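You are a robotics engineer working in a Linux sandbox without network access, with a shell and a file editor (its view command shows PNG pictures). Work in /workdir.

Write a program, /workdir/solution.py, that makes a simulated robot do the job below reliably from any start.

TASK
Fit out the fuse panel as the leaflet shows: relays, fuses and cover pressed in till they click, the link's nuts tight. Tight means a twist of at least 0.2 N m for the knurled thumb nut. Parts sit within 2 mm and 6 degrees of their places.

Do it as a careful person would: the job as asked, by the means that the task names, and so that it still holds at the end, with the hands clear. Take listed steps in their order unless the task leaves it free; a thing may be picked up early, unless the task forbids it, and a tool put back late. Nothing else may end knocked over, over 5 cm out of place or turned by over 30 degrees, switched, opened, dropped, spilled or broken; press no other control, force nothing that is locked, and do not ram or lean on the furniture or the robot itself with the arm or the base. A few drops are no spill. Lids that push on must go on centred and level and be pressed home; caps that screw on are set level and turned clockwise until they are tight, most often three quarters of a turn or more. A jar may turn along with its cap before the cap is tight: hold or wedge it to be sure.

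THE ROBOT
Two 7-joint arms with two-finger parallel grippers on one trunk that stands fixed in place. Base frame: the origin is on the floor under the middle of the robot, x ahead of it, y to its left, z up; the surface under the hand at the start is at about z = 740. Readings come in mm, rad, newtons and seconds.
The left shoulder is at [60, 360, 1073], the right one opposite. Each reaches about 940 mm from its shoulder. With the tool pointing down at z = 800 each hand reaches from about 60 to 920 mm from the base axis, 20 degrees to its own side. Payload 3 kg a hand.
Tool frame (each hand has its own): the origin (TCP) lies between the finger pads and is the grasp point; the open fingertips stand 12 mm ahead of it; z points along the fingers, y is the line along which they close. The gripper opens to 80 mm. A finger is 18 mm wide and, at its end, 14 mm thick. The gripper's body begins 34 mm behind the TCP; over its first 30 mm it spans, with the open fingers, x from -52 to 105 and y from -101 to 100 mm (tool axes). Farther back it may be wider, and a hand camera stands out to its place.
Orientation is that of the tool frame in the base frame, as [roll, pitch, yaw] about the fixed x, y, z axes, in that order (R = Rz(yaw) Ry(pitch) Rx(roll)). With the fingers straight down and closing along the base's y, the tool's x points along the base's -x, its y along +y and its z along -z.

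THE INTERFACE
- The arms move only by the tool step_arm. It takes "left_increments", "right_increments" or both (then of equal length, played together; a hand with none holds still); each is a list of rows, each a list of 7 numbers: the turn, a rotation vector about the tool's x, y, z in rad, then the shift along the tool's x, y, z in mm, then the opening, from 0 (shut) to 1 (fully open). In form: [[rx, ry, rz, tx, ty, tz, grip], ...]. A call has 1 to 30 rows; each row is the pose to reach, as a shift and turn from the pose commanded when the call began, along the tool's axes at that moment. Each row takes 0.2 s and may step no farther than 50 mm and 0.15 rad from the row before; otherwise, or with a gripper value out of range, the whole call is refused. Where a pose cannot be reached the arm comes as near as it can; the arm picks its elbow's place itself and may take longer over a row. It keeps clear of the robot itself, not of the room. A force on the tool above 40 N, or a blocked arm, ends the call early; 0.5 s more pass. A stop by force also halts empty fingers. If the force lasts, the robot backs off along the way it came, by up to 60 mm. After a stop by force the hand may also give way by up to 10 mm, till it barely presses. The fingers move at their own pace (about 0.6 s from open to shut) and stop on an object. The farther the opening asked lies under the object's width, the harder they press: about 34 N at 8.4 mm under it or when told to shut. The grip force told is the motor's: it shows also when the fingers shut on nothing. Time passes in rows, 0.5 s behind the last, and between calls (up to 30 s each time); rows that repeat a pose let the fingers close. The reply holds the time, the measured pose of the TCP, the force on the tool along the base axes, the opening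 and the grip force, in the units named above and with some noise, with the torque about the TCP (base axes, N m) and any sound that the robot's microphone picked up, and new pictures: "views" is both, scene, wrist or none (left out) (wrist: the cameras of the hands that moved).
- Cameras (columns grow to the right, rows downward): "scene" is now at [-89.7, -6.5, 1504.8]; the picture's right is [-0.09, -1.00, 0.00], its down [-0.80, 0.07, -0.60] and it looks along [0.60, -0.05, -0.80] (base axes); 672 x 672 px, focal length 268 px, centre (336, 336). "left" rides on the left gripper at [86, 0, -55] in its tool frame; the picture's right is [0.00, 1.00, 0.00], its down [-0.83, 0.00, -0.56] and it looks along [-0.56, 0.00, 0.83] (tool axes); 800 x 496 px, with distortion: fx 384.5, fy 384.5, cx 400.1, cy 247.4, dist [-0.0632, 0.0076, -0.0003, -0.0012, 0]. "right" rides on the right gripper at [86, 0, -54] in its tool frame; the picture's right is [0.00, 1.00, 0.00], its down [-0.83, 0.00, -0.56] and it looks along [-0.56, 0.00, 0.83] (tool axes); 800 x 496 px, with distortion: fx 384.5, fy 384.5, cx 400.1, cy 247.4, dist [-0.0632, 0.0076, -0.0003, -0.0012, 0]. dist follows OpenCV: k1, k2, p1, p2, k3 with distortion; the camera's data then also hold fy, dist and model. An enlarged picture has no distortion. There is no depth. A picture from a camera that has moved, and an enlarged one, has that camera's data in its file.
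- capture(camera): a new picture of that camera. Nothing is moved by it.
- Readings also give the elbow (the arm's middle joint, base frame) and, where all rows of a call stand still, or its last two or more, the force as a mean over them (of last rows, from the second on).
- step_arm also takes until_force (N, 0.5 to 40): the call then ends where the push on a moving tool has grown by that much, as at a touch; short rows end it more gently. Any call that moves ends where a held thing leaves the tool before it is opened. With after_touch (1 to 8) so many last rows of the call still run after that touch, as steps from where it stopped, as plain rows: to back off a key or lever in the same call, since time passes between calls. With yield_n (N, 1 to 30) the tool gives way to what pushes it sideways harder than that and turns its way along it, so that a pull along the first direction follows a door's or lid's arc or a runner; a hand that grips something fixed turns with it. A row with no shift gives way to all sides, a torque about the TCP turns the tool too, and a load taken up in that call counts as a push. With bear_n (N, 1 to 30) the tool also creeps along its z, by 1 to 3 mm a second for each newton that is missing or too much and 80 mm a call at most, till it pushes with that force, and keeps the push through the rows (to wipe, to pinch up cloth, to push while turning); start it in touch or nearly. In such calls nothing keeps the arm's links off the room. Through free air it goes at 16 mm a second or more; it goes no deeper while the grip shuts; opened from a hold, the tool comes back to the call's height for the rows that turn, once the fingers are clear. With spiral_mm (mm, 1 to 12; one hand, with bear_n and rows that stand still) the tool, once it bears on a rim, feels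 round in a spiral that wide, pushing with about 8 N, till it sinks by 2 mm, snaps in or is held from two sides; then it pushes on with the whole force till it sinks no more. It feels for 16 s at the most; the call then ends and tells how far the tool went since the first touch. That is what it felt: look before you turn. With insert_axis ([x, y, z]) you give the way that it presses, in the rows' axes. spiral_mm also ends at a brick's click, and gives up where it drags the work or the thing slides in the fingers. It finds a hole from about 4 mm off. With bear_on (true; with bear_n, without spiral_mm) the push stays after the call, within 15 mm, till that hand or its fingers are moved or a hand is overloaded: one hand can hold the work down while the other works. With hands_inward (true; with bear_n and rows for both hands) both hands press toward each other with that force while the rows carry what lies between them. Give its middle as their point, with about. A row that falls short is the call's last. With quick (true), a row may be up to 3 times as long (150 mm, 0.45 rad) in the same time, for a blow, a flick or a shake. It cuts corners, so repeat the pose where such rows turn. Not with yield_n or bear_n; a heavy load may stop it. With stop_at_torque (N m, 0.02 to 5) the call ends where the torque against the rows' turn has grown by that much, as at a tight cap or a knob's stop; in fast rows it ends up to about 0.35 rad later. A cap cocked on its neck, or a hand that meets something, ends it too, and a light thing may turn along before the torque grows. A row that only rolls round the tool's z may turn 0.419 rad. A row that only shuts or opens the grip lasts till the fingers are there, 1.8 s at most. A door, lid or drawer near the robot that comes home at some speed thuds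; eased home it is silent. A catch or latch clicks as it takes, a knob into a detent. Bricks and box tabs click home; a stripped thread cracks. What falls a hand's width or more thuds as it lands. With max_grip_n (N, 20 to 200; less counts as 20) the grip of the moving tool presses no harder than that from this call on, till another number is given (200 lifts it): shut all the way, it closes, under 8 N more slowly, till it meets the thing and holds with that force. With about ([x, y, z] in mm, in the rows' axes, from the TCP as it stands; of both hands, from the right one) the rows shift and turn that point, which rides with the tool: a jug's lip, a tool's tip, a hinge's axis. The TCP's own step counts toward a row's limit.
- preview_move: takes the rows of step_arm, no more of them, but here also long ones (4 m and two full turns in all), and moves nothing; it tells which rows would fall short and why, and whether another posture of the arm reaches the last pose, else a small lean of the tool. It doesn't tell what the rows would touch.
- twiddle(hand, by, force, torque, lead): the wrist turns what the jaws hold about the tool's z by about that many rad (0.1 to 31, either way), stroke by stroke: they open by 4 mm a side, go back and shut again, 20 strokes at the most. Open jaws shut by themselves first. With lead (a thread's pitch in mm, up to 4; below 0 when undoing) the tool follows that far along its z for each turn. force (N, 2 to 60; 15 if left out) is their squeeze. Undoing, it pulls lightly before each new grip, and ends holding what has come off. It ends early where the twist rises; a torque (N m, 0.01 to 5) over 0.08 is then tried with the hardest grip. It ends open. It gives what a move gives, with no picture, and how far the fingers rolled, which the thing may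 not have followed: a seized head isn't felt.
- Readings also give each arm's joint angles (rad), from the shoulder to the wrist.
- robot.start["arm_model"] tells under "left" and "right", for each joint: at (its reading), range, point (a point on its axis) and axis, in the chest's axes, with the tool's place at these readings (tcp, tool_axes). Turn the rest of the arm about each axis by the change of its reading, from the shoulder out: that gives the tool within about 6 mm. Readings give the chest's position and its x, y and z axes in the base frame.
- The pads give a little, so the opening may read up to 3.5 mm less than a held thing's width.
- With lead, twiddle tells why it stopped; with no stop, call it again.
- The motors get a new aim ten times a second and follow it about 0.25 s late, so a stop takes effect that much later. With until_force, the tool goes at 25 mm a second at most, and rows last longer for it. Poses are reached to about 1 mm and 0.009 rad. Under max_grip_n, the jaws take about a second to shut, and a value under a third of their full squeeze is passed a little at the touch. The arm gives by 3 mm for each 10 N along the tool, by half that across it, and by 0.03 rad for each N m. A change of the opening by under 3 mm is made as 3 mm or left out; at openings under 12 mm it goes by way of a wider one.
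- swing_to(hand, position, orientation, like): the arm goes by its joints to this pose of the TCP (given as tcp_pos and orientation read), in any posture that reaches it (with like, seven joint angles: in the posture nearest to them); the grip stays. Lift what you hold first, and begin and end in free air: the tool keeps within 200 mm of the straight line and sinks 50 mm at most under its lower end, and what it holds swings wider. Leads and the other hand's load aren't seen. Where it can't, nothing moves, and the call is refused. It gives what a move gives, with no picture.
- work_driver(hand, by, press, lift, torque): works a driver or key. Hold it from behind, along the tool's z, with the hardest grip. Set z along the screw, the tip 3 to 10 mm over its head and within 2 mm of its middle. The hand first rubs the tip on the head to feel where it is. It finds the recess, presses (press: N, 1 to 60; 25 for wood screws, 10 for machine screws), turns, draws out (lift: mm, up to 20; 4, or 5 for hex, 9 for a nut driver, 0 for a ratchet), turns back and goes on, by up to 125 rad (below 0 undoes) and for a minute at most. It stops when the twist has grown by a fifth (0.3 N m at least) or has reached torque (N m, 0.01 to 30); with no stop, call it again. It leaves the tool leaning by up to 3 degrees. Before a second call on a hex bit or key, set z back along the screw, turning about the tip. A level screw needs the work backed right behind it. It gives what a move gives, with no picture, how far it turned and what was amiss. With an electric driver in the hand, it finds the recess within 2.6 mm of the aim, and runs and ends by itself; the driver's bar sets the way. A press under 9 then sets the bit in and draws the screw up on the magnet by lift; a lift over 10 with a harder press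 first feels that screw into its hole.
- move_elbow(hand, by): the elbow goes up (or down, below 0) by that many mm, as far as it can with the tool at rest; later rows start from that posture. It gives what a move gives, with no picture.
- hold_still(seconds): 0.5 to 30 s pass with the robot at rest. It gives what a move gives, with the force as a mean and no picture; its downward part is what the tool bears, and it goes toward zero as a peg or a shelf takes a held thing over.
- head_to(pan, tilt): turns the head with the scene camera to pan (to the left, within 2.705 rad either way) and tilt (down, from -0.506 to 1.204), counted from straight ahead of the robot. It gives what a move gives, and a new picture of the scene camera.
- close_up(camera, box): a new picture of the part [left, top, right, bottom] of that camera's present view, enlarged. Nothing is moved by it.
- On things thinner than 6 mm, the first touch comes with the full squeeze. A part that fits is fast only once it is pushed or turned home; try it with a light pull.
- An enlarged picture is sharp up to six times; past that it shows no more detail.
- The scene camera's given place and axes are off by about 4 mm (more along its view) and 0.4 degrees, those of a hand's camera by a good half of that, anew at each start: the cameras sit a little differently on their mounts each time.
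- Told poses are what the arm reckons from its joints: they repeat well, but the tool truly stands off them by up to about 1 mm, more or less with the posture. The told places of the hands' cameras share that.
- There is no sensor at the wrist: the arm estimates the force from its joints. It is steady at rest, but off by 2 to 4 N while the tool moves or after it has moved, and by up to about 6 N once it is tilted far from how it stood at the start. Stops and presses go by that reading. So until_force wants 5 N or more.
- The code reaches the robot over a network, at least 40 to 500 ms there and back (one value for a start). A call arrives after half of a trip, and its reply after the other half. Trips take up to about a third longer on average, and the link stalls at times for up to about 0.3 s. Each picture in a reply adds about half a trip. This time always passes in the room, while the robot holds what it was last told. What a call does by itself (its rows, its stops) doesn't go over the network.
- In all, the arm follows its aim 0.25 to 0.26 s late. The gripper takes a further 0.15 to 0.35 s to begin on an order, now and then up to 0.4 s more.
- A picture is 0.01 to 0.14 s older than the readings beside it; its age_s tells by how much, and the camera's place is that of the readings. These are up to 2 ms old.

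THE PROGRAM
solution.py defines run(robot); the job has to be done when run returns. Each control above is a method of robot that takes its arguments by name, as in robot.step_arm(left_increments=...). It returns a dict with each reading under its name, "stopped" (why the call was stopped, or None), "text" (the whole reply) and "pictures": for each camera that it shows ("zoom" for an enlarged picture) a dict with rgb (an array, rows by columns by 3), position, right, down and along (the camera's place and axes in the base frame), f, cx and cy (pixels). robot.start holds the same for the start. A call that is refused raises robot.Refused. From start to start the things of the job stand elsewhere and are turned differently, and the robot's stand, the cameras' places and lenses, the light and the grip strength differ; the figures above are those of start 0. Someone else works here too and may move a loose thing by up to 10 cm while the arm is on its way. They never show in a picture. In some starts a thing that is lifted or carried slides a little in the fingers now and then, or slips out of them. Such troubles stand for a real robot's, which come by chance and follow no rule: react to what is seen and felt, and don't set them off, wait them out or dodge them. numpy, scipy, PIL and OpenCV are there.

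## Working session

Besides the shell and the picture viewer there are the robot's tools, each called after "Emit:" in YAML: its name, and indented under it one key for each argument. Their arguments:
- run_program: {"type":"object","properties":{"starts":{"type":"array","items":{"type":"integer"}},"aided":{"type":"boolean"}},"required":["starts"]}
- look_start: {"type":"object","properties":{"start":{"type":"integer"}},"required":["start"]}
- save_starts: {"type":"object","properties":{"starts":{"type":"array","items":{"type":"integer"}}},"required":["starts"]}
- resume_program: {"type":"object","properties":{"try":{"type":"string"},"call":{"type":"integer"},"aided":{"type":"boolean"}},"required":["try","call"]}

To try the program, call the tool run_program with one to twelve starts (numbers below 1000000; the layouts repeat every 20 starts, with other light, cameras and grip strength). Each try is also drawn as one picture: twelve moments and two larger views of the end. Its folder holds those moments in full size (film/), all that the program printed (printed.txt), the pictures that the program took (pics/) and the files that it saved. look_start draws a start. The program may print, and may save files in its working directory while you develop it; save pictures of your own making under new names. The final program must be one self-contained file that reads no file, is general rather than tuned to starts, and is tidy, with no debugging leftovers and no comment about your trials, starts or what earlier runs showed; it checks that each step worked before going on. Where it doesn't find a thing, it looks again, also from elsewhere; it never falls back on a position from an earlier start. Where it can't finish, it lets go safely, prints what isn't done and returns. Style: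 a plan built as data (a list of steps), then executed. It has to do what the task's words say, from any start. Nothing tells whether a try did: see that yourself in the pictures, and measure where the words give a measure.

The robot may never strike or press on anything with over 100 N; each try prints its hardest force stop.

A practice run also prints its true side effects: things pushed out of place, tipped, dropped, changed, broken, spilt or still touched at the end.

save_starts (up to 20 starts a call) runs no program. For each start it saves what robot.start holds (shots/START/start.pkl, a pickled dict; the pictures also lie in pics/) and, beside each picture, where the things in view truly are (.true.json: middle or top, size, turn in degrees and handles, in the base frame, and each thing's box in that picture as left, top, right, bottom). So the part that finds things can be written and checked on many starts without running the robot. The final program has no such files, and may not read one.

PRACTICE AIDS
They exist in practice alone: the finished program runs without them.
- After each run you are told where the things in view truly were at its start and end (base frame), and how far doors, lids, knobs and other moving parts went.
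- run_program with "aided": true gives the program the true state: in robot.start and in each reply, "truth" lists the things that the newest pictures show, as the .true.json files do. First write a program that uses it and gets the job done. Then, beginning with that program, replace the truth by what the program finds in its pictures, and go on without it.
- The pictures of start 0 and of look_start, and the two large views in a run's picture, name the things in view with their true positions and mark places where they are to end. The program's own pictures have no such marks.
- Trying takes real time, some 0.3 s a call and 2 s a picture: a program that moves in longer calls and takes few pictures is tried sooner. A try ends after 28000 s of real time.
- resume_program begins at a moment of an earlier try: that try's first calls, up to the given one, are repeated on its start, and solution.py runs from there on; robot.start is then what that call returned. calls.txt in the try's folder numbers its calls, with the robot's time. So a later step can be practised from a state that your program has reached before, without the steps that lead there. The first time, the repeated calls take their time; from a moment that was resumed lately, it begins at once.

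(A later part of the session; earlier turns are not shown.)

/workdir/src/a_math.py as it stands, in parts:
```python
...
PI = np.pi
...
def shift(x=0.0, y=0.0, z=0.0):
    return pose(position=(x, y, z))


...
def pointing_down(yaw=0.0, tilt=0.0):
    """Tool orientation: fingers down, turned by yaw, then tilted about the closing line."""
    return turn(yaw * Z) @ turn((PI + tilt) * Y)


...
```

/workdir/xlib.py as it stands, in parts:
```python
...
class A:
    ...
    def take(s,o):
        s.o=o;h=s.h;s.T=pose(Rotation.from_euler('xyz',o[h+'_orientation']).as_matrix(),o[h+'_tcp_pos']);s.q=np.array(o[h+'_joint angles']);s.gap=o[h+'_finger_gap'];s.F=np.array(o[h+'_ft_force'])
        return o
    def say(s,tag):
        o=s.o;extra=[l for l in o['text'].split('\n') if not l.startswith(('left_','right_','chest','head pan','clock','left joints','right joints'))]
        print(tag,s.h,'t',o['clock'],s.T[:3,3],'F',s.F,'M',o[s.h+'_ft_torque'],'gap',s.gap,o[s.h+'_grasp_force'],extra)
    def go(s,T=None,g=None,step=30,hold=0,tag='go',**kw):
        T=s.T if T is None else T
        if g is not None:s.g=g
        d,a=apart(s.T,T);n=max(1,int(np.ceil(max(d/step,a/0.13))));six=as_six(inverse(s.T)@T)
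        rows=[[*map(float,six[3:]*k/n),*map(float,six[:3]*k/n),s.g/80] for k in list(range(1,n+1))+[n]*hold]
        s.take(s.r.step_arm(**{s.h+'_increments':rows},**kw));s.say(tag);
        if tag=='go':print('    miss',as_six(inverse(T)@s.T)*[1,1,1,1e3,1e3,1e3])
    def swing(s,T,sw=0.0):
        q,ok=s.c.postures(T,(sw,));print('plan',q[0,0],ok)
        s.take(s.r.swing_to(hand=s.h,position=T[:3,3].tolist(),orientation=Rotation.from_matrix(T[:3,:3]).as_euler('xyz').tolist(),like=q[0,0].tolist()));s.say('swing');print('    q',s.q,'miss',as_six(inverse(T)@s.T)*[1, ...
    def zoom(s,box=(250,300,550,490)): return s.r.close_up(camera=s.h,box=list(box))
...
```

```bash
cd /workdir && cat src/d_chain.py xlib.py base.py sheet.py; cat e1.py
```

```text
# ---------------------------------------------------------------- the arms' geometry

HAND_BODY = Boxes.spanning(
    [(-20, 20), (-104, 103), (-112, -34)],
    [(-52, -28), (-32, 32), (-83, -45)],
    [(-45, 45), (-45, 45), (-170, -110)],
    [(15, 72), (-72, 72), (-152, -110)],
    [(30, 82), (-7, 7), (-98, -70)],
) + Boxes(shift(93, 0, -66) @ turn(-0.594 * Y), (13.5, 14, 13.5))
FINGERTIP = 12.0


def fingers(opening):
    """The two pads, then the two slanting shanks behind them."""
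    y = opening / 2
    shank = [shift(0, side * (y + 14.5), -19) @ turn(side * 0.46 * X) for side in (1, -1)]
    return Boxes.spanning([(-9, 9), (y, y + 14), (-6, FINGERTIP)],
                          [(-9, 9), (-y - 14, -y), (-6, FINGERTIP)]) + Boxes(shank, [(10.5, 6.5, 16)] * 2)


def hand_boxes(opening):
    return fingers(opening) + HAND_BODY


class Chain:
    """One arm's kinematics, and balls that enclose its links."""

    def __init__(self, model, chest):
        self.zero = np.array(model['at'])
        self.low, self.high = np.array(model['range']).T
        self.points = apply(chest, model['point'])
        self.axes = unit(np.array(model['axis']) @ chest[:3, :3].T)
        self.tool = chest @ pose(np.array(model['tool_axes']).T, model['tcp'])
        shoulder, _, upper, elbow, wrist, _, flange = self.points
        a = self.axes * np.sign(self.axes[0, 2])
        back = -a[4] * np.sign(a[4] @ (wrist - elbow))
        up = -self.tool[:3, 2]
        balls = [(1, (shoulder + upper) / 2, 70), (2, upper, 62), (2, elbow + 55 * a[3], 62),
                 (3, elbow - 55 * a[3], 62), (3, wrist + 325 * back, 62), (4, wrist + 260 * back, 62),
                 (4, wrist + 200 * back + 20 * a[5], 62), (4, wrist + 140 * back + 70 * a[5], 42),
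                 (4, wrist + 70 * back + 85 * a[5], 42), (4, wrist + 78 * a[5], 58), (4, wrist + 25 * a[5], 58),
                 (5, wrist - 5 * a[5], 54), (5, self.tool[:3, 3] + 240 * up, 54), (5, self.tool[:3, 3] + 190 * up, 54)]
        self.ball_link, self.ball_centre, self.ball_radius = map(np.array, zip(*balls))

    def links(self, q):
        """How each link has moved from the model's posture: (n, 7, 4, 4)."""
        q = np.atleast_2d(q)
        r = Rotation.from_rotvec(((q - self.zero)[..., None] * self.axes).reshape(-1, 3))
        r = r.as_matrix().reshape(len(q), 7, 3, 3)
        out = pose(r, self.points - (r @ self.points[..., None])[..., 0])
        for k in range(1, 7):
            out[:, k] = out[:, k - 1] @ out[:, k]
        return out

    def tools(self, q):
        return self.links(q)[:, 6] @ self.tool

    def balls(self, q):
        moved = self.links(q)[:, self.ball_link]
        return (moved[..., :3, :3] @ self.ball_centre[..., None])[..., 0] + moved[..., :3, 3]

    def slack(self, q):
        """How far a posture is from the joints' limits and from the stretched arm."""
        return np.minimum(np.minimum(q - self.low, self.high - q).min(-1), q[..., 3] - 0.5)

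    def solve(self, targets, seeds, swivel=None, rounds=30):
        """Postures near the seeds that reach the targets, and which of them do.

        With swivel, the elbow leans that far to the left of the upright plane through the arm.
        """
        q = np.array(seeds, float)
        for _ in range(rounds):
            links = self.links(q)
            tool = links[:, 6] @ self.tool
            axes = (links[..., :3, :3] @ self.axes[..., None])[..., 0]
            points = (links[..., :3, :3] @ self.points[..., None])[..., 0] + links[..., :3, 3]
            error = np.c_[(targets[:, :3, 3] - tool[:, :3, 3]) / 300, rotation_vector(targets @ inverse(tool))]
            rates = np.concatenate([np.cross(axes, tool[:, None, :3, 3] - points) / 300, axes], axis=2)
            miss = np.linalg.norm(error, axis=1)
            if miss.max() < 2e-4:
                break
            if swivel is not None:
                line = unit(points[:, 4] - points[:, 0])
                left = unit(np.cross(Z, line))
                normal = left * np.cos(swivel)[:, None] - np.cross(line, left) * np.sin(swivel)[:, None]
                upper = np.cross(axes[:, 3], normal)
                error = np.c_[error, 0.4 * (upper * line).sum(1)]
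                about = (axes * line[:, None]).sum(2) * (np.arange(7) < 3)
                rates = np.concatenate([rates, 0.4 * about[..., None]], axis=2)
            damping = (1e-4 + 0.05 * miss ** 2)[:, None, None] * np.eye(error.shape[1])
            step = (rates @ np.linalg.solve(np.swapaxes(rates, 1, 2) @ rates + damping, error[..., None]))[..., 0]
            q += step * np.minimum(1, 0.5 / (np.abs(step).max(1, keepdims=True) + 1e-9))
            q[:, 3] = np.maximum(q[:, 3], 0.5)
        middle = (self.low + self.high) / 2
        return (q - middle + PI) % (2 * PI) - PI + middle, miss < 3e-3

    def postures(self, targets, swivels=(0.0, 0.35, -0.35, 0.75, -0.75)):
        """For each target, one posture for each swivel: (targets, swivels, 7), and which are usable."""
        targets = np.repeat(np.reshape(targets, (-1, 4, 4)), len(swivels), axis=0)
        out = targets[:, :3, 3] - 200 * targets[:, :3, 2] - self.points[0]
        seeds = np.tile([0.0, 0.4, 0.0, 1.8, 0.0, 1.1, 0.0], (len(targets), 1))
        seeds[:, 0] = np.arctan2(out[:, 1], out[:, 0]) * np.sign(self.axes[0, 2])
        links = self.links(seeds)
        axis = links[:, 6, :3, :3] @ self.axes[6]
        have, want = (links[:, 6] @ self.tool)[:, :3, 1], targets[:, :3, 1]
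        seeds[:, 6] = np.arctan2((np.cross(have, want) * axis).sum(1), (have * want).sum(1))
        q, reached = self.solve(targets, seeds, np.tile(swivels, len(targets) // len(swivels)))
        usable = reached & (self.slack(q) > 0.1)
        return q.reshape(-1, len(swivels), 7), usable.reshape(-1, len(swivels))


import pickle
np.set_printoptions(precision=2,suppress=True,linewidth=170)
class A:
    def __init__(s,r,h):
        s.r=r;s.h=h;s.c=Chain(r.start['arm_model'][h],shift(0,0,1073));s.take(r.start);s.g=s.gap
    def take(s,o):
        s.o=o;h=s.h;s.T=pose(Rotation.from_euler('xyz',o[h+'_orientation']).as_matrix(),o[h+'_tcp_pos']);s.q=np.array(o[h+'_joint angles']);s.gap=o[h+'_finger_gap'];s.F=np.array(o[h+'_ft_force'])
        return o
    def say(s,tag):
        o=s.o;extra=[l for l in o['text'].split('\n') if not l.startswith(('left_','right_','chest','head pan','clock','left joints','right joints'))]
        print(tag,s.h,'t',o['clock'],s.T[:3,3],'F',s.F,'M',o[s.h+'_ft_torque'],'gap',s.gap,o[s.h+'_grasp_force'],extra)
    def go(s,T=None,g=None,step=30,hold=0,tag='go',**kw):
        T=s.T if T is None else T
        if g is not None:s.g=g
        d,a=apart(s.T,T);n=max(1,int(np.ceil(max(d/step,a/0.13))));six=as_six(inverse(s.T)@T)
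        rows=[[*map(float,six[3:]*k/n),*map(float,six[:3]*k/n),s.g/80] for k in list(range(1,n+1))+[n]*hold]
        s.take(s.r.step_arm(**{s.h+'_increments':rows},**kw));s.say(tag);
        if tag=='go':print('    miss',as_six(inverse(T)@s.T)*[1,1,1,1e3,1e3,1e3])
    def swing(s,T,sw=0.0):
        q,ok=s.c.postures(T,(sw,));print('plan',q[0,0],ok)
        s.take(s.r.swing_to(hand=s.h,position=T[:3,3].tolist(),orientation=Rotation.from_matrix(T[:3,:3]).as_euler('xyz').tolist(),like=q[0,0].tolist()));s.say('swing');print('    q',s.q,'miss',as_six(inverse(T)@s.T)*[1,1,1,1e3,1e3,1e3])
    def zoom(s,box=(250,300,550,490)): return s.r.close_up(camera=s.h,box=list(box))
def frame(z,y,p): z=unit(np.array(z,float));y=unit(np.array(y,float));return pose(np.c_[np.cross(y,z),y,z],p)
import numpy as np, cv2, time, pickle
from scipy.spatial.transform import Rotation as Rot
def rpy(o): return Rot.from_euler('xyz',o).as_matrix()
def rv(v): return Rot.from_rotvec(v).as_matrix()
def down(yaw=0.0,pitch=0.0):
    return rv([0,0,yaw])@np.diag([-1.,1,-1])@rv([0,pitch,0])
class Arm:
    def __init__(s,robot,h):
        s.r=robot;s.h=h;s.last=robot.start
        s.p=np.array(robot.start[h+'_tcp_pos']);s.R=rpy(robot.start[h+'_orientation']);s.g=robot.start[h+'_finger_gap']/80
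    def go(s,p=None,R=None,g=None,step=45,astep=0.14,hold=0,**kw):
        p=s.p if p is None else np.array(p,float);R=s.R if R is None else R;g=s.g if g is None else g
        w=Rot.from_matrix(s.R.T@R).as_rotvec()
        n=max(1,int(np.ceil(max(np.linalg.norm(p-s.p)/step,np.linalg.norm(w)/astep))))
        P=[(s.p+(p-s.p)*i/n,s.R@rv(w*i/n)) for i in range(1,n+1)]+[(p,R)]*hold
        while P:
            c,P=P[:20],P[20:]
            rows=[list(map(float,[*Rot.from_matrix(s.R.T@b).as_rotvec(),*(s.R.T@(a-s.p)),g])) for a,b in c]
            o=s.r.step_arm(**{s.h+'_increments':rows},**kw);s.last=o
            s.p,s.R=c[-1];s.g=g
            if o['stopped']:
                print('STOP',o['stopped']);s.p=np.array(o[s.h+'_tcp_pos']);s.R=rpy(o[s.h+'_orientation']);break
        return o
def pr(P,X):
    d=np.array(X)-P['position'];z=d@P['along'];return np.stack([P['cx']+P['f']*(d@P['right'])/z,P['cy']+P['f']*(d@P['down'])/z],-1)
def look(A,X,yaw,pitch,dist,size,out,tag,off=0.0):
    R=down(yaw,pitch)
    a=np.arcsin(0.56)-off
    p=np.array(X)-R@(np.array([86,0,-55])+dist*np.array([-np.sin(a),0,np.cos(a)]))
    if np.linalg.norm(p[:2]-A.p[:2])>120: A.go(np.r_[A.p[:2],max(A.p[2],900)]);A.go(np.r_[p[:2],max(p[2],900)],R)
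    o=A.go(p,R,hold=3)
    f=384.5;u=400;v=247-f*np.tan(off)
    h=f*size/dist/2
    q=A.r.close_up(camera=A.h,box=[int(u-h*1.6),int(max(0,v-h)),int(u+h*1.6),int(v+h)])
    out.append(dict(tag=tag,hand=A.h,p=q.get(A.h+'_tcp_pos',o[A.h+'_tcp_pos']),o=o[A.h+'_orientation'],q=o[A.h+'_joint angles'],P=q['pictures']['zoom']))
    print(tag,np.round(p),o[A.h+'_tcp_pos'],o[A.h+'_joint angles'],q['text'])
import sys,glob,cv2,numpy as np
d=sys.argv[1];f=sorted(glob.glob(glob.glob(f'runs/{d}*')[0]+'/pics/*.png'));f=[x for x in f if '000_' not in x]
if len(sys.argv)>2 and sys.argv[2]!='all':
    want=[]
    for t in sys.argv[2].split(','):
        a=t.split('-');want+=list(range(int(a[0]),int(a[-1])+1))
    f=[x for x in f if int(x.split('/')[-1].split('_')[0]) in want]
n=int(sys.argv[3]) if len(sys.argv)>3 else 3
w=1500//n;h=w*5//8;ims=[]
for x in f:
    im=cv2.imread(x);im=im if im.shape[0]==im.shape[1] else im[::-1,::-1];im=(255*(im/255.)**0.75).astype('u1')
    s=min(w/im.shape[1],h/im.shape[0]);im=cv2.resize(im,None,fx=s,fy=s,interpolation=cv2.INTER_AREA);o=np.zeros((h,w,3),'u1');o[:im.shape[0],:im.shape[1]]=im[:h,:w]
    cv2.putText(o,x.split('/')[-1][:-4],(3,15),0,0.5,(0,0,255),1);ims.append(o)
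while len(ims)%n: ims.append(ims[0]*0)
cv2.imwrite('v/a.png',np.vstack([np.hstack(ims[i:i+n]) for i in range(0,len(ims),n)]))
def run(robot):
    L=A(robot,'left');R=A(robot,'right')
    jobs=[('relay',nudge(np.array([500.92,126.04,758,1.4617,-0.6958,-0.6883])),0,28,13.5,12,shift(678,-54,740)@pointing_down(0)),
          ('fuse',nudge(np.array([652.97,124.26,750.4,0.8695,-1.3796,0.8738])),1,29.1,10.8,4.45,shift(602,-18,740)@pointing_down(PI/2))]
    for name,P,ax,w,hz,ht,goal in jobs:
        up=P[:3,2];y=np.cross(-Z,-up)
        G=frame(-Z,y,P[:3,3]+up*(hz-11-9)+Z*(max(-ht+1+12,2) if name=='fuse' else 4))
        print('cam toward blades',G[:3,0]@up)
        L.go(g=w+9)
        L.swing(shift(z=80)@G)
        L.go(shift(z=15)@G);L.go(G,step=5,until_force=8)
        L.go(g=0,tag='shut')
        L.go(shift(z=80)@G);L.zoom()
        inA=inverse(G)@frame(-up,-y,P[:3,3]+up*(hz+12-10))   # taker's tool in giver's tool
        print(inA)
        TA=shift(500,0,870)@pointing_down(-PI/2,0)@turn(PI/4*Y)
        if TA[1,2]>0: TA=shift(500,0,870)@pointing_down(-PI/2,0)@turn(-PI/4*Y)
        L.swing(TA)
        TB=L.T@inA;print(TB)
        R.go(g=w+9)
        R.swing(TB@shift(z=-70))
        R.zoom((250,150,550,340))
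        R.go(TB@shift(z=-20));R.go(TB,step=5,until_force=8)
        R.zoom();L.zoom()
        robot.close_up(camera='scene',box=[270,250,382,362])
        R.go(g=0,tag='shut');L.go(tag='hold')
        L.go(g=w+12,tag='open');R.go(tag='hold')
        L.go(L.T@shift(z=-60));R.zoom()
        L.swing(shift(480,250,950)@pointing_down(-1))
        top=(25+11+27 if name=='relay' else 27.2+12.7+21.6)+2
        R.swing(shift(z=top+40)@goal)
        R.go(shift(z=top+2)@goal);R.go(shift(z=top+2)@goal)
        R.zoom((200,200,600,490))
        R.go(shift(z=top-25)@goal,step=2,until_force=6,tag='down')
        R.go(tag='still',hold=2)
        for k in range(8):
            R.go(shift(z=-1.5)@R.T,hold=3,tag='push')
            if R.F[2]>30:break
        R.zoom((200,200,600,490))
        R.go(g=w+7,tag='open');R.go(shift(z=60)@R.T);R.zoom((250,150,550,340))
        R.swing(shift(480,-250,950)@pointing_down(1))
```

View /workdir/start0/pics/000_scene.png

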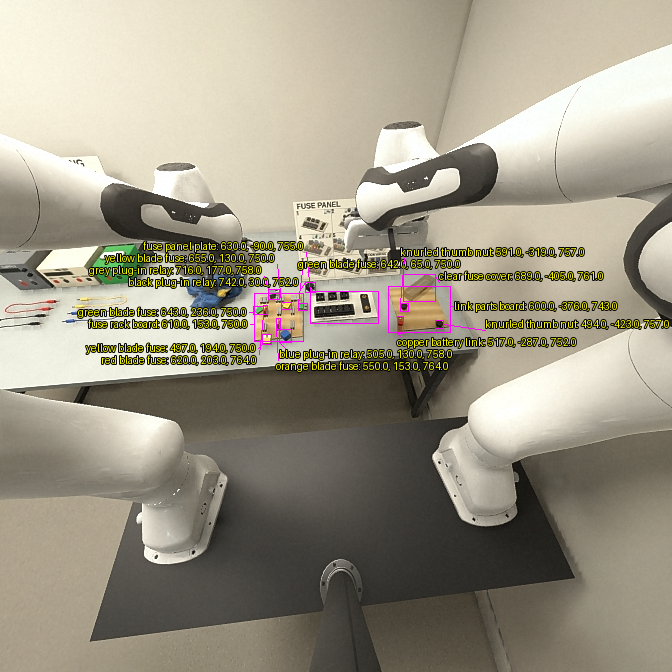

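```bash
cd /workdir && ls runs/005_start0 runs/006_start0 && python -c "
import json
d=json.load(open('shots/0/pics/000_scene.true.json'))
print(json.dumps(d)[:4000])
" && python sheet.py 005 all 5 && cat runs/006_start0/printed.txt | head -60
```

```text
runs/005_start0:
calls.txt
film
film.png
geo.pkl
pics
printed.txt
solution.py

runs/006_start0:
calls.txt
film
film.png
pics
printed.txt
solution.py
{"time_s": 0.0, "things": [{"name": "copper battery link", "centre": [517.0, -287.0, 752.0], "size": [19.0, 80.0, 13.0], "yaw": -106.0, "tilt": 0, "foot_top_z": [746.0, 759.0], "box": [397, 316, 403, 333]}, {"name": "black plug-in relay", "centre": [742.0, 30.0, 752.0], "size": [28.0, 24.0, 38.0], "yaw": 131.0, "tilt": 90, "foot_top_z": [740.0, 764.0], "box": [305, 282, 315, 292]}, {"name": "blue plug-in relay", "centre": [505.0, 130.0, 758.0], "size": [28.0, 24.0, 38.0], "yaw": -51.0, "tilt": 90, "foot_top_z": [746.0, 770.0], "box": [279, 329, 291, 342]}, {"name": "grey plug-in relay", "centre": [716.0, 177.0, 758.0], "size": [28.0, 24.0, 38.0], "yaw": -164.0, "tilt": 90, "foot_top_z": [746.0, 770.0], "box": [268, 289, 279, 299]}, {"name": "green blade fuse", "centre": [642.0, 65.0, 750.0], "size": [9.0, 29.0, 34.0], "yaw": -95.0, "tilt": 90, "foot_top_z": [746.0, 755.0], "box": [298, 303, 307, 310]}, {"name": "yellow blade fuse", "centre": [497.0, 194.0, 750.0], "size": [9.0, 29.0, 34.0], "yaw": 180.0, "tilt": 108, "foot_top_z": [740.0, 760.0], "box": [262, 334, 271, 344]}, {"name": "red blade fuse", "centre": [620.0, 203.0, 764.0], "size": [9.0, 29.0, 34.0], "yaw": -90.0, "tilt": 0, "foot_top_z": [747.0, 782.0], "box": [263, 305, 267, 314]}, {"name": "yellow blade fuse", "centre": [655.0, 130.0, 750.0], "size": [9.0, 29.0, 34.0], "yaw": 63.0, "tilt": 90, "foot_top_z": [746.0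, 755.0], "box": [281, 302, 291, 309]}, {"name": "orange blade fuse", "centre": [550.0, 153.0, 764.0], "size": [9.0, 29.0, 34.0], "yaw": -90.0, "tilt": 0, "foot_top_z": [747.0, 782.0], "box": [276, 318, 280, 329]}, {"name": "green blade fuse", "centre": [643.0, 236.0, 750.0], "size": [9.0, 29.0, 34.0], "yaw": 101.0, "tilt": 90, "foot_top_z": [746.0, 755.0], "box": [253, 306, 263, 314]}, {"name": "knurled thumb nut", "centre": [494.0, -423.0, 757.0], "size": [26.0, 26.0, 22.0], "yaw": -173.0, "tilt": 0, "foot_top_z": [746.0, 768.0], "box": [435, 320, 443, 328]}, {"name": "knurled thumb nut", "centre": [591.0, -319.0, 757.0], "size": [26.0, 26.0, 22.0], "yaw": 115.0, "tilt": 0, "foot_top_z": [746.0, 768.0], "box": [400, 303, 408, 311]}, {"name": "clear fuse cover", "centre": [689.0, -405.0, 761.0], "size": [150.0, 44.0, 30.0], "yaw": -53.0, "tilt": 0, "foot_top_z": [746.0, 775.0], "box": [403, 274, 435, 301]}, {"name": "fuse rack board", "centre": [610.0, 153.0, 750.0], "size": [170.0, 220.0, 20.0], "yaw": -90.0, "tilt": 0, "foot_top_z": [740.0, 760.0], "box": [254, 293, 303, 341]}, {"name": "fuse panel plate", "centre": [630.0, -90.0, 755.0], "size": [250.0, 136.0, 30.0], "yaw": -90.0, "tilt": 0, "foot_top_z": [740.0, 770.0], "box": [310, 291, 378, 323]}, {"name": "link parts board", "centre": [600.0, -376.0, 743.0], "size": [180.0, 220.0, 6.0], "yaw": -89.0, "tilt": 0, "foot_top_z": [740.0, 746.0], "box": [388, 286, 450, 332]}]}
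cam toward blades -0.9999851903290166
go left t 1.6 [ 502.3  245.7 1017. ] F [ 0.2 -0.3  0.1] M [0.01, 0.03, 0.0] gap 37.0 0.0 []
    miss [ 0.1 -0.2 -0.   0.   0.   0. ]
plan [ 0.48  0.28 -0.    2.39  0.    0.47 -1.98] [[ True]]
swing left t 5.6 [506.  130.  842.3] F [-0.3 -0.7 -0.6] M [0.08, -0.17, -0.04] gap 37.0 0.1 []
    q [ 0.43  0.28  0.04  2.39 -0.03  0.48 -1.96] miss [-0.06  0.15 -0.26  3.59 -0.01 -3.21]
go left t 7.0 [506.5 129.8 776.6] F [0.9 1.8 1.4] M [-0.19, 0.1, 0.03] gap 37.0 0.0 []
    miss [ 0.2   0.62  0.44 -6.59 -1.99 -2.21]
go left t 8.3 [506.2 130.3 772.1] F [0.  1.9 1.5] M [-0.22, 0.01, -0.07] gap 37.0 0.0 ["stopped in row 3 (left hand): the force on the tool changed by as much as was asked; the commanded pose now lies on the row's line, as far along as the tool got"]
    miss [  0.28   0.04 -10.06  -3.6    2.99   2.8 ]
shut left t 9.7 [506.1 130.2 772.1] F [-0.1  1.   1.1] M [-0.2, 0.03, -0.09] gap 27.0 34.2 []
go left t 11.5 [505.6 130.1 842.7] F [ 0.9  1.6 -0.8] M [-0.16, -0.03, -0.06] gap 27.0 33.8 []
    miss [-0.31 -0.18 -0.66 -1.59 -2.    2.79]
[[  0.01  -0.     1.   -22.  ]
 [ -0.    -1.    -0.    -0.  ]
 [  1.     0.    -0.01   4.12]
 [  0.     0.     0.     1.  ]]
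plan [ 0.6   0.34 -0.    2.25  1.52  0.62 -2.31] [[ True]]
swing left t 15.0 [500.1  -0.2 870.2] F [-1.8  0.7  0.5] M [0.12, -0.17, 0.18] gap 27.0 34.3 []
    q [ 0.56  0.34  0.04  2.25  1.51  0.62 -2.31] miss [-0.28  0.1  -0.    2.86 -0.6   1.27]
[[ -0.    -1.     0.   500.06]
 [ -0.7    0.     0.71 -18.66]
 [ -0.71   0.    -0.7  882.85]
 [  0.     0.     0.     1.  ]]
go right t 17.1 [ 499.9 -178.  1066.4] F [0.  1.1 1.8] M [-0.02, 0.02, -0.08] gap 37.5 0.0 []
    miss [ 0.1 -0.3 -0.1  0.   0.   0. ]
plan [ 0.45  0.12  0.    2.4   1.33  0.72 -2.21] [[ True]]
swing right t 21.6 [500.  -68.4 932.2] F [-1.4 -1.2  2.6] M [-0.12, -0.07, -0.14] gap 37.5 0.0 []
    q [ 0.41  0.12  0.05  2.4   1.32  0.71 -2.21] miss [-0.06 -0.03 -0.06  0.24 -1.77  2.21]
go right t 23.1 [500.1 -32.7 896.8] F [-0.7 -0.9  0.7] M [0.02, 0.07, -0.04] gap 37.5 0.0 []
    miss [-0.03 -0.07  0.21  1.87 -0.76 -1.31]
go right t 24.7 [500.2 -19.  882.8] F [-1.6  0.6  0.7] M [-0.07, -0.11, -0.14] gap 37.5 0.0 []
    miss [ 0.28 -0.14 -0.2   3.03  1.23 -4.13]
shut right t 27.3 [500.3 -19.2 882.9] F [-1.6 -0.9  0.9] M [-0.05, 0.04, -0.15] gap 27.0 34.0 []
hold left t 28.3 [500.1   0.3 870.1] F [-3.1  0.7 -0.5] M [0.01, -0.46, 0.25] gap 27.0 33.8 []
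open left t 29.7 [500.1   0.3 870.1] F [-2.9  0.7 -0.1] M [-0.02, -0.44, 0.23] gap 40.0 0.1 []
hold right t 30.7 [500.3 -19.1 882.8] F [-1.6 -1.   0.8] M [-0.02, 0.03, -0.14] gap 27.0 33.9 []
go left t 31.9 [499.9  41.9 911.6] F [-2.8  1.6 -0.6] M [-0.08, -0.25, 0.15] gap 40.0 0.0 []
    miss [ 0.04 -0.37  1.24 -2.   -1.    0.  ]
plan [ 0.26 -0.15 -0.    2.59  0.    0.7  -0.74] [[ True]]
swing left t 35.3 [479.6 250.1 950.1] F [0.3 0.9 0.6] M [0.06, -0.16, -0.08] gap 40.0 0.0 []
    q [ 0.26 -0.15  0.    2.59  0.01  0.7  -0.75] miss [ 0.3  -0.28 -0.1   1.6  -3.    3.6 ]
plan [ 0.46  0.71 -0.    1.63 -0.    0.8   0.46] [[ True]]
swing right t 40.0 [677.9 -54.6 845.1] F [-0.6  0.2  1.4] M [0.1, -0.05, -0.03] gap 27.0 33.9 []
    q [0.46 0.7  0.   1.64 0.   0.8  0.46] miss [ 0.1  -0.6  -0.1  -1.59 -2.   -1.59]
go right t 41.2 [677.9 -53.8 807.4] F [-0.2  1.5  3.6] M [0.0, -0.09, 0.04] gap 27.0 34.5 []
    miss [ 0.1   0.2  -0.4  -1.59 -2.   -1.59]
go right t 42.2 [677.8 -54.1 807. ] F [-0.9  0.8  3. ] M [0.01, -0.17, 0.04] gap 27.0 33.4 []
    miss [ 0.2  -0.1   0.   -1.59 -2.   -1.59]
down right t 44.2 [678.2 -53.7 805.5] F [0.7 1.7 3.3] M [-0.02, 0.1, 0.01] gap 27.0 33.8 ["stopped in row 4 (right hand): the force on the tool changed by as much as was asked; the commanded pose now lies on the row's line, as far along as the tool got"]
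still right t 45.5 [678.2 -53.7 805.5] F [0.5 1.9 3.4] M [-0.03, 0.09, 0.03] gap 27.0 34.0 []
push right t 47.1 [678.4 -53.7 805.4] F [-0.5  1.2  7.3] M [-0.02, 0.17, 0.03] gap 27.0 33.8 []
push right t 48.7 [678.5 -53.6 805.5] F [-1.2  0.8  8.4] M [-0.06, 0.21, 0.08] gap 27.0 34.8 []
push right t 50.3 [678.7 -53.5 805.5] F [-1.6  0.5 10.1] M [-0.07, 0.27, 0.09] gap 27.0 34.1 []
push right t 51.9 [678.7 -53.5 805.5] F [-1.2 -0.3 13.2] M [-0.07, 0.3, 0.09] gap 27.0 33.7 []
push right t 53.5 [679.  -53.5 805.5] F [-1.6 -0.8 16.6] M [-0.07, 0.36, 0.12] gap 27.0 33.5 []
push right t 55.2 [679.9 -53.6 805.1] F [-1.4 -1.8 16.7] M [0.03, 0.26, 0.06] gap 27.0 33.9 []
push right t 56.7 [680.4 -53.6 804.8] F [-0.5 -2.  17.3] M [0.04, 0.27, 0.1] gap 27.0 33.9 []
push right t 58.3 [681.4 -53.5 804. ] F [-0.9 -1.7 17.7] M [-0.04, 0.18, 0.13] gap 27.0 33.9 []
open right t 60.6 [681.3 -53.4 804. ] F [0.4 0.5 0.8] M [0.05, 0.07, 0.0] gap 35.0 0.1 []
```

View /workdir/v/a.png

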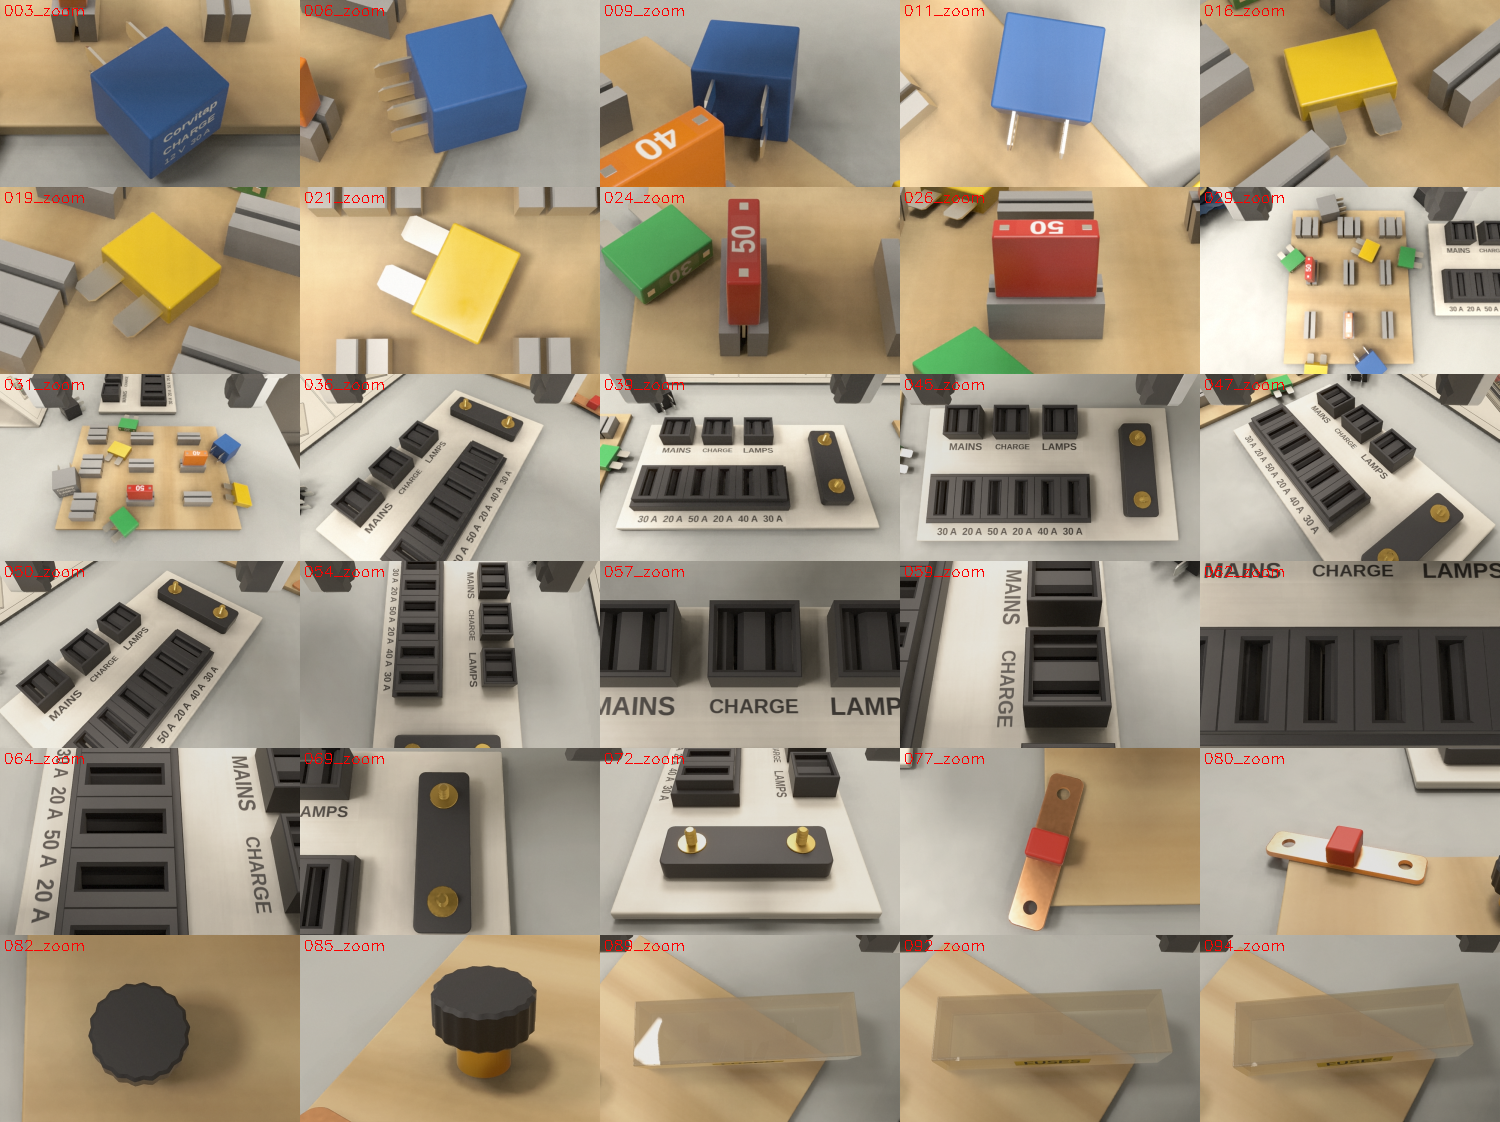

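```bash
cd /workdir && cat > e2.py <<'EOF'
def pushdown(A_,n,d=1.5,lim=32):
    z0=A_.T.copy()
    for k in range(n):
        o=A_.r.step_arm(**{A_.h+'_increments':[[0,0,0,0,0,d,A_.g/80]]*3});A_.take(o);A_.say('push')
        if A_.F[2]>lim or o['stopped']:break
def run(robot):
    L=A(robot,'left');R=A(robot,'right')
    R.swing(shift(480,-300,950)@pointing_down(0.5))
    for (src,dst,off) in (((620,203),(602,-42),(0,0)),((550,153),(602,-90),(0,1.5))):
        G=shift(*src,782+12-11)@pointing_down(-PI/2)
        L.go(g=38);L.swing(shift(z=60)@G);L.go(G,step=10);L.go(g=0,tag='shut');L.go(shift(z=60)@G);L.zoom()
        G=shift(dst[0]+off[0],dst[1]+off[1],740+27.2+12.7+21.6+1+2)@pointing_down(-PI/2)
        L.swing(shift(z=40)@G);L.go(G);L.go(G);L.zoom((200,200,600,490))
        L.go(shift(z=-25)@G,step=2,until_force=7,tag='down')
        pushdown(L,22)
        L.zoom((200,200,600,490))
        L.go(g=38,tag='open');L.go(shift(z=60)@L.T);L.zoom((250,150,550,340))
    L.swing(shift(480,300,950)@pointing_down(-0.5))
    # link
    G=shift(517,-287,759+12-9)@pointing_down(np.radians(-16))
    R.go(g=30);R.swing(shift(z=60)@G);R.go(G,step=10);R.go(g=0,tag='shut');R.go(shift(z=60)@G);R.zoom()
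    G=shift(630,-178,740+32+13+3+3)@pointing_down(0)
    R.swing(shift(z=30)@G);R.go(G);R.go(G);R.zoom((200,200,600,490))
    R.go(shift(z=-20)@G,step=2,until_force=7,tag='down');pushdown(R,3,lim=10);R.zoom((200,200,600,490))
    R.go(g=30,tag='open');R.go(shift(z=60)@R.T);R.zoom((250,150,550,340))
    for src,dst,tq in (((591,-319),(660,-178),0.3),((494,-423),(600,-178),0.5)):
        G=shift(*src,768+12-9)@pointing_down(0)
        R.go(g=36);R.swing(shift(z=60)@G);R.go(G,step=10);R.go(g=0,tag='shut');R.go(shift(z=60)@G);R.zoom()
        G=shift(*dst,740+32+22+3+3)@pointing_down(0)
        R.swing(shift(z=30)@G);R.go(G);R.go(G);R.zoom((200,200,600,490))
        R.go(shift(z=-20)@G,step=1,until_force=6,tag='down');R.zoom((200,200,600,490))
        for k in range(3):
            R.take(robot.twiddle(hand='right',by=25,force=15,torque=tq,lead=1.0));R.g=R.gap;R.say('twiddle');print(R.o['text'])
            R.zoom((200,200,600,490))
            if R.o['stopped']:break
        R.go(g=36,tag='open');R.go(shift(z=60)@R.T);R.zoom((250,150,550,340))
    G=shift(689,-405,775+12-14)@pointing_down(np.radians(-53))
    R.go(g=58);R.swing(shift(z=60)@G);R.go(G,step=10);R.go(g=0,tag='shut');R.go(shift(z=60)@G);R.zoom((100,150,700,490))
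    G=shift(602,-54,740+55+29-2)@pointing_down(PI/2)
    R.swing(shift(z=30)@G);R.go(G);R.go(G);R.zoom((100,150,700,490))
    R.go(shift(z=-45)@G,step=2,until_force=7,tag='down');pushdown(R,18);R.zoom((100,150,700,490))
    R.go(g=58,tag='open');R.go(shift(z=80)@R.T);R.zoom((100,100,700,470))
    R.swing(shift(600,-54,900)@pointing_down(0));R.zoom((100,100,700,470))
EOF
cat src/a_math.py src/d_chain.py xlib.py e2.py > solution.py
```

```text
(no output)
```

Emit:
run_program:
  starts: [0]
  aided: true

```text
start 0: the program ran to its end; ended at 561 s after 157 calls; force stops 0; side effects: none; picture: runs/007_start0/film.png
truly, at the start (base frame, mm): copper battery link middle [517.0, -287.0, 752.0], turned -106.0 degrees; black plug-in relay middle [742.0, 30.0, 752.0], turned 131.0 degrees; blue plug-in relay middle [505.0, 130.0, 758.0], turned -51.0 degrees; grey plug-in relay middle [716.0, 177.0, 758.0], turned -164.0 degrees; green blade fuse middle [642.0, 65.0, 750.0], turned -95.0 degrees; yellow blade fuse middle [497.0, 194.0, 750.0], turned 180.0 degrees; red blade fuse middle [620.0, 203.0, 764.0], turned -90.0 degrees; yellow blade fuse middle [655.0, 130.0, 750.0], turned 63.0 degrees; orange blade fuse middle [550.0, 153.0, 764.0], turned -90.0 degrees; green blade fuse middle [643.0, 236.0, 750.0], turned 101.0 degrees; knurled thumb nut middle [494.0, -423.0, 757.0], turned -173.0 degrees; knurled thumb nut middle [591.0, -319.0, 757.0], turned 115.0 degrees; clear fuse cover middle [689.0, -405.0, 761.0], turned -53.0 degrees; fuse rack board middle [610.0, 153.0, 750.0], turned -90.0 degrees; fuse panel plate middle [630.0, -90.0, 755.0], turned -90.0 degrees; link parts board middle [600.0, -376.0, 743.0], turned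 -89.0 degrees
truly, at the end (base frame, mm): copper battery link middle [628.0, -178.0, 767.0], turned -91.0 degrees; black plug-in relay middle [742.0, 30.0, 752.0], turned 131.0 degrees; blue plug-in relay middle [505.0, 130.0, 758.0], turned -51.0 degrees; grey plug-in relay middle [716.0, 177.0, 758.0], turned -164.0 degrees; green blade fuse middle [642.0, 65.0, 750.0], turned -95.0 degrees; yellow blade fuse middle [497.0, 194.0, 750.0], turned 180.0 degrees; red blade fuse middle [602.0, -42.0, 770.0], turned -91.0 degrees; yellow blade fuse middle [655.0, 130.0, 750.0], turned 63.0 degrees; orange blade fuse middle [601.0, -90.0, 766.0], turned -91.0 degrees; green blade fuse middle [643.0, 236.0, 750.0], turned 101.0 degrees; knurled thumb nut middle [598.0, -178.0, 775.0], turned 13.0 degrees; knurled thumb nut middle [658.0, -179.0, 775.0], turned 130.0 degrees; clear fuse cover middle [601.0, -54.0, 775.0], turned 89.0 degrees; fuse panel plate middle [629.0, -91.0, 755.0], turned -91.0 degrees; fuse rack board middle [610.0, 153.0, 750.0], turned -90.0 degrees; fuse panel leaflet middle [888.0, -142.0, 873.0], turned -90.0 degrees
 []
    q [ 0.52  0.52 -0.    1.94  0.    0.68 -1.05] miss [ 0.   -0.6   0.1   1.59  0.    1.2 ]
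go right t 526.9 [601.6 -54.4 822. ] F [-1.1  0.9  0.5] M [-0.06, -0.1, -0.02] gap 43.2 33.6 []
    miss [0.4  0.4  0.   1.59 0.   3.2 ]
go right t 528.7 [601.8 -53.5 821.7] F [-0.6  0.6 -0.2] M [-0.02, -0.03, 0.02] gap 43.2 34.3 []
    miss [-0.5   0.2   0.3  -6.59  0.02 -4.8 ]
down right t 533.1 [602.1 -53.7 793.7] F [-3.1 -2.7  2.8] M [0.33, -0.36, -0.16] gap 43.2 33.9 ["stopped in row 17 (right hand): the force on the tool changed by as much as was asked; the commanded pose now lies on the row's line, as far along as the tool got"]
push right t 534.5 [602.1 -53.6 793.5] F [-2.8 -2.1  4.2] M [0.14, -0.27, -0.14] gap 43.2 33.9 []
push right t 535.9 [602.2 -53.5 793. ] F [-3.  -1.   6.4] M [-0.12, -0.22, -0.07] gap 43.2 33.7 []
push right t 537.4 [601.3 -54.4 788.6] F [-2.2 -2.5  1.7] M [0.24, -0.09, -0.28] gap 43.2 33.8 []
push right t 538.8 [601.3 -54.3 788.2] F [-2.7 -4.2  4.1] M [0.14, -0.13, -0.28] gap 43.2 33.8 []
push right t 540.2 [601.5 -54.2 788.1] F [-3.6 -4.6  6.2] M [0.15, -0.06, -0.29] gap 43.2 34.3 []
push right t 541.6 [601.6 -54.2 787.9] F [-4.6 -5.2  8.8] M [0.19, -0.03, -0.33] gap 43.2 34.1 []
push right t 543.0 [601.7 -54.3 787.5] F [-5.3 -5.7 10.5] M [0.18, -0.09, -0.38] gap 43.2 33.8 []
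push right t 544.4 [601.8 -54.3 787.4] F [-6.4 -6.3 12.9] M [0.19, -0.1, -0.35] gap 43.2 34.1 []
push right t 545.8 [601.9 -54.3 787.4] F [-8.4 -7.3 17.5] M [0.2, -0.05, -0.4] gap 43.2 34.1 []
push right t 547.2 [601.9 -54.3 787.3] F [-9.4 -8.  19.7] M [0.17, -0.05, -0.41] gap 43.2 33.7 []
push right t 548.6 [602.  -54.3 787.3] F [-10.9  -9.1  23.9] M [0.14, 0.0, -0.4] gap 43.2 34.5 []
push right t 550.0 [602.  -54.3 787.3] F [-11.8  -9.6  26. ] M [0.18, 0.04, -0.36] gap 43.2 34.1 []
push right t 551.3 [602.  -54.3 787.2] F [-13.4 -10.5  30.3] M [0.13, 0.07, -0.36] gap 43.2 34.4 []
push right t 552.7 [602.  -54.3 787.2] F [-14.3 -11.   32.4] M [0.11, 0.09, -0.36] gap 43.2 34.2 []
open right t 556.0 [602.  -54.4 787.8] F [-1.   0.4  1.8] M [0.06, -0.15, -0.12] gap 58.2 0.1 []
go right t 557.5 [601.2 -53.3 853.4] F [ 0.8 -0.5  0.3] M [0.2, -0.07, 0.02] gap 58.2 0.1 []
    miss [-1.03  0.79 14.41  3.18  6.   -9.  ]
plan [ 0.52  0.43 -0.    1.94 -0.    0.77  0.52] [[ True]]
swing right t 560.9 [600.3 -54.2 899.7] F [-0.6  0.5 -0.4] M [0.1, -0.12, -0.1] gap 58.2 0.0 []
    q [ 0.52  0.43 -0.    1.94  0.    0.77  0.52] miss [-0.3  -0.2   0.3   1.59 -2.   -0.59]
```

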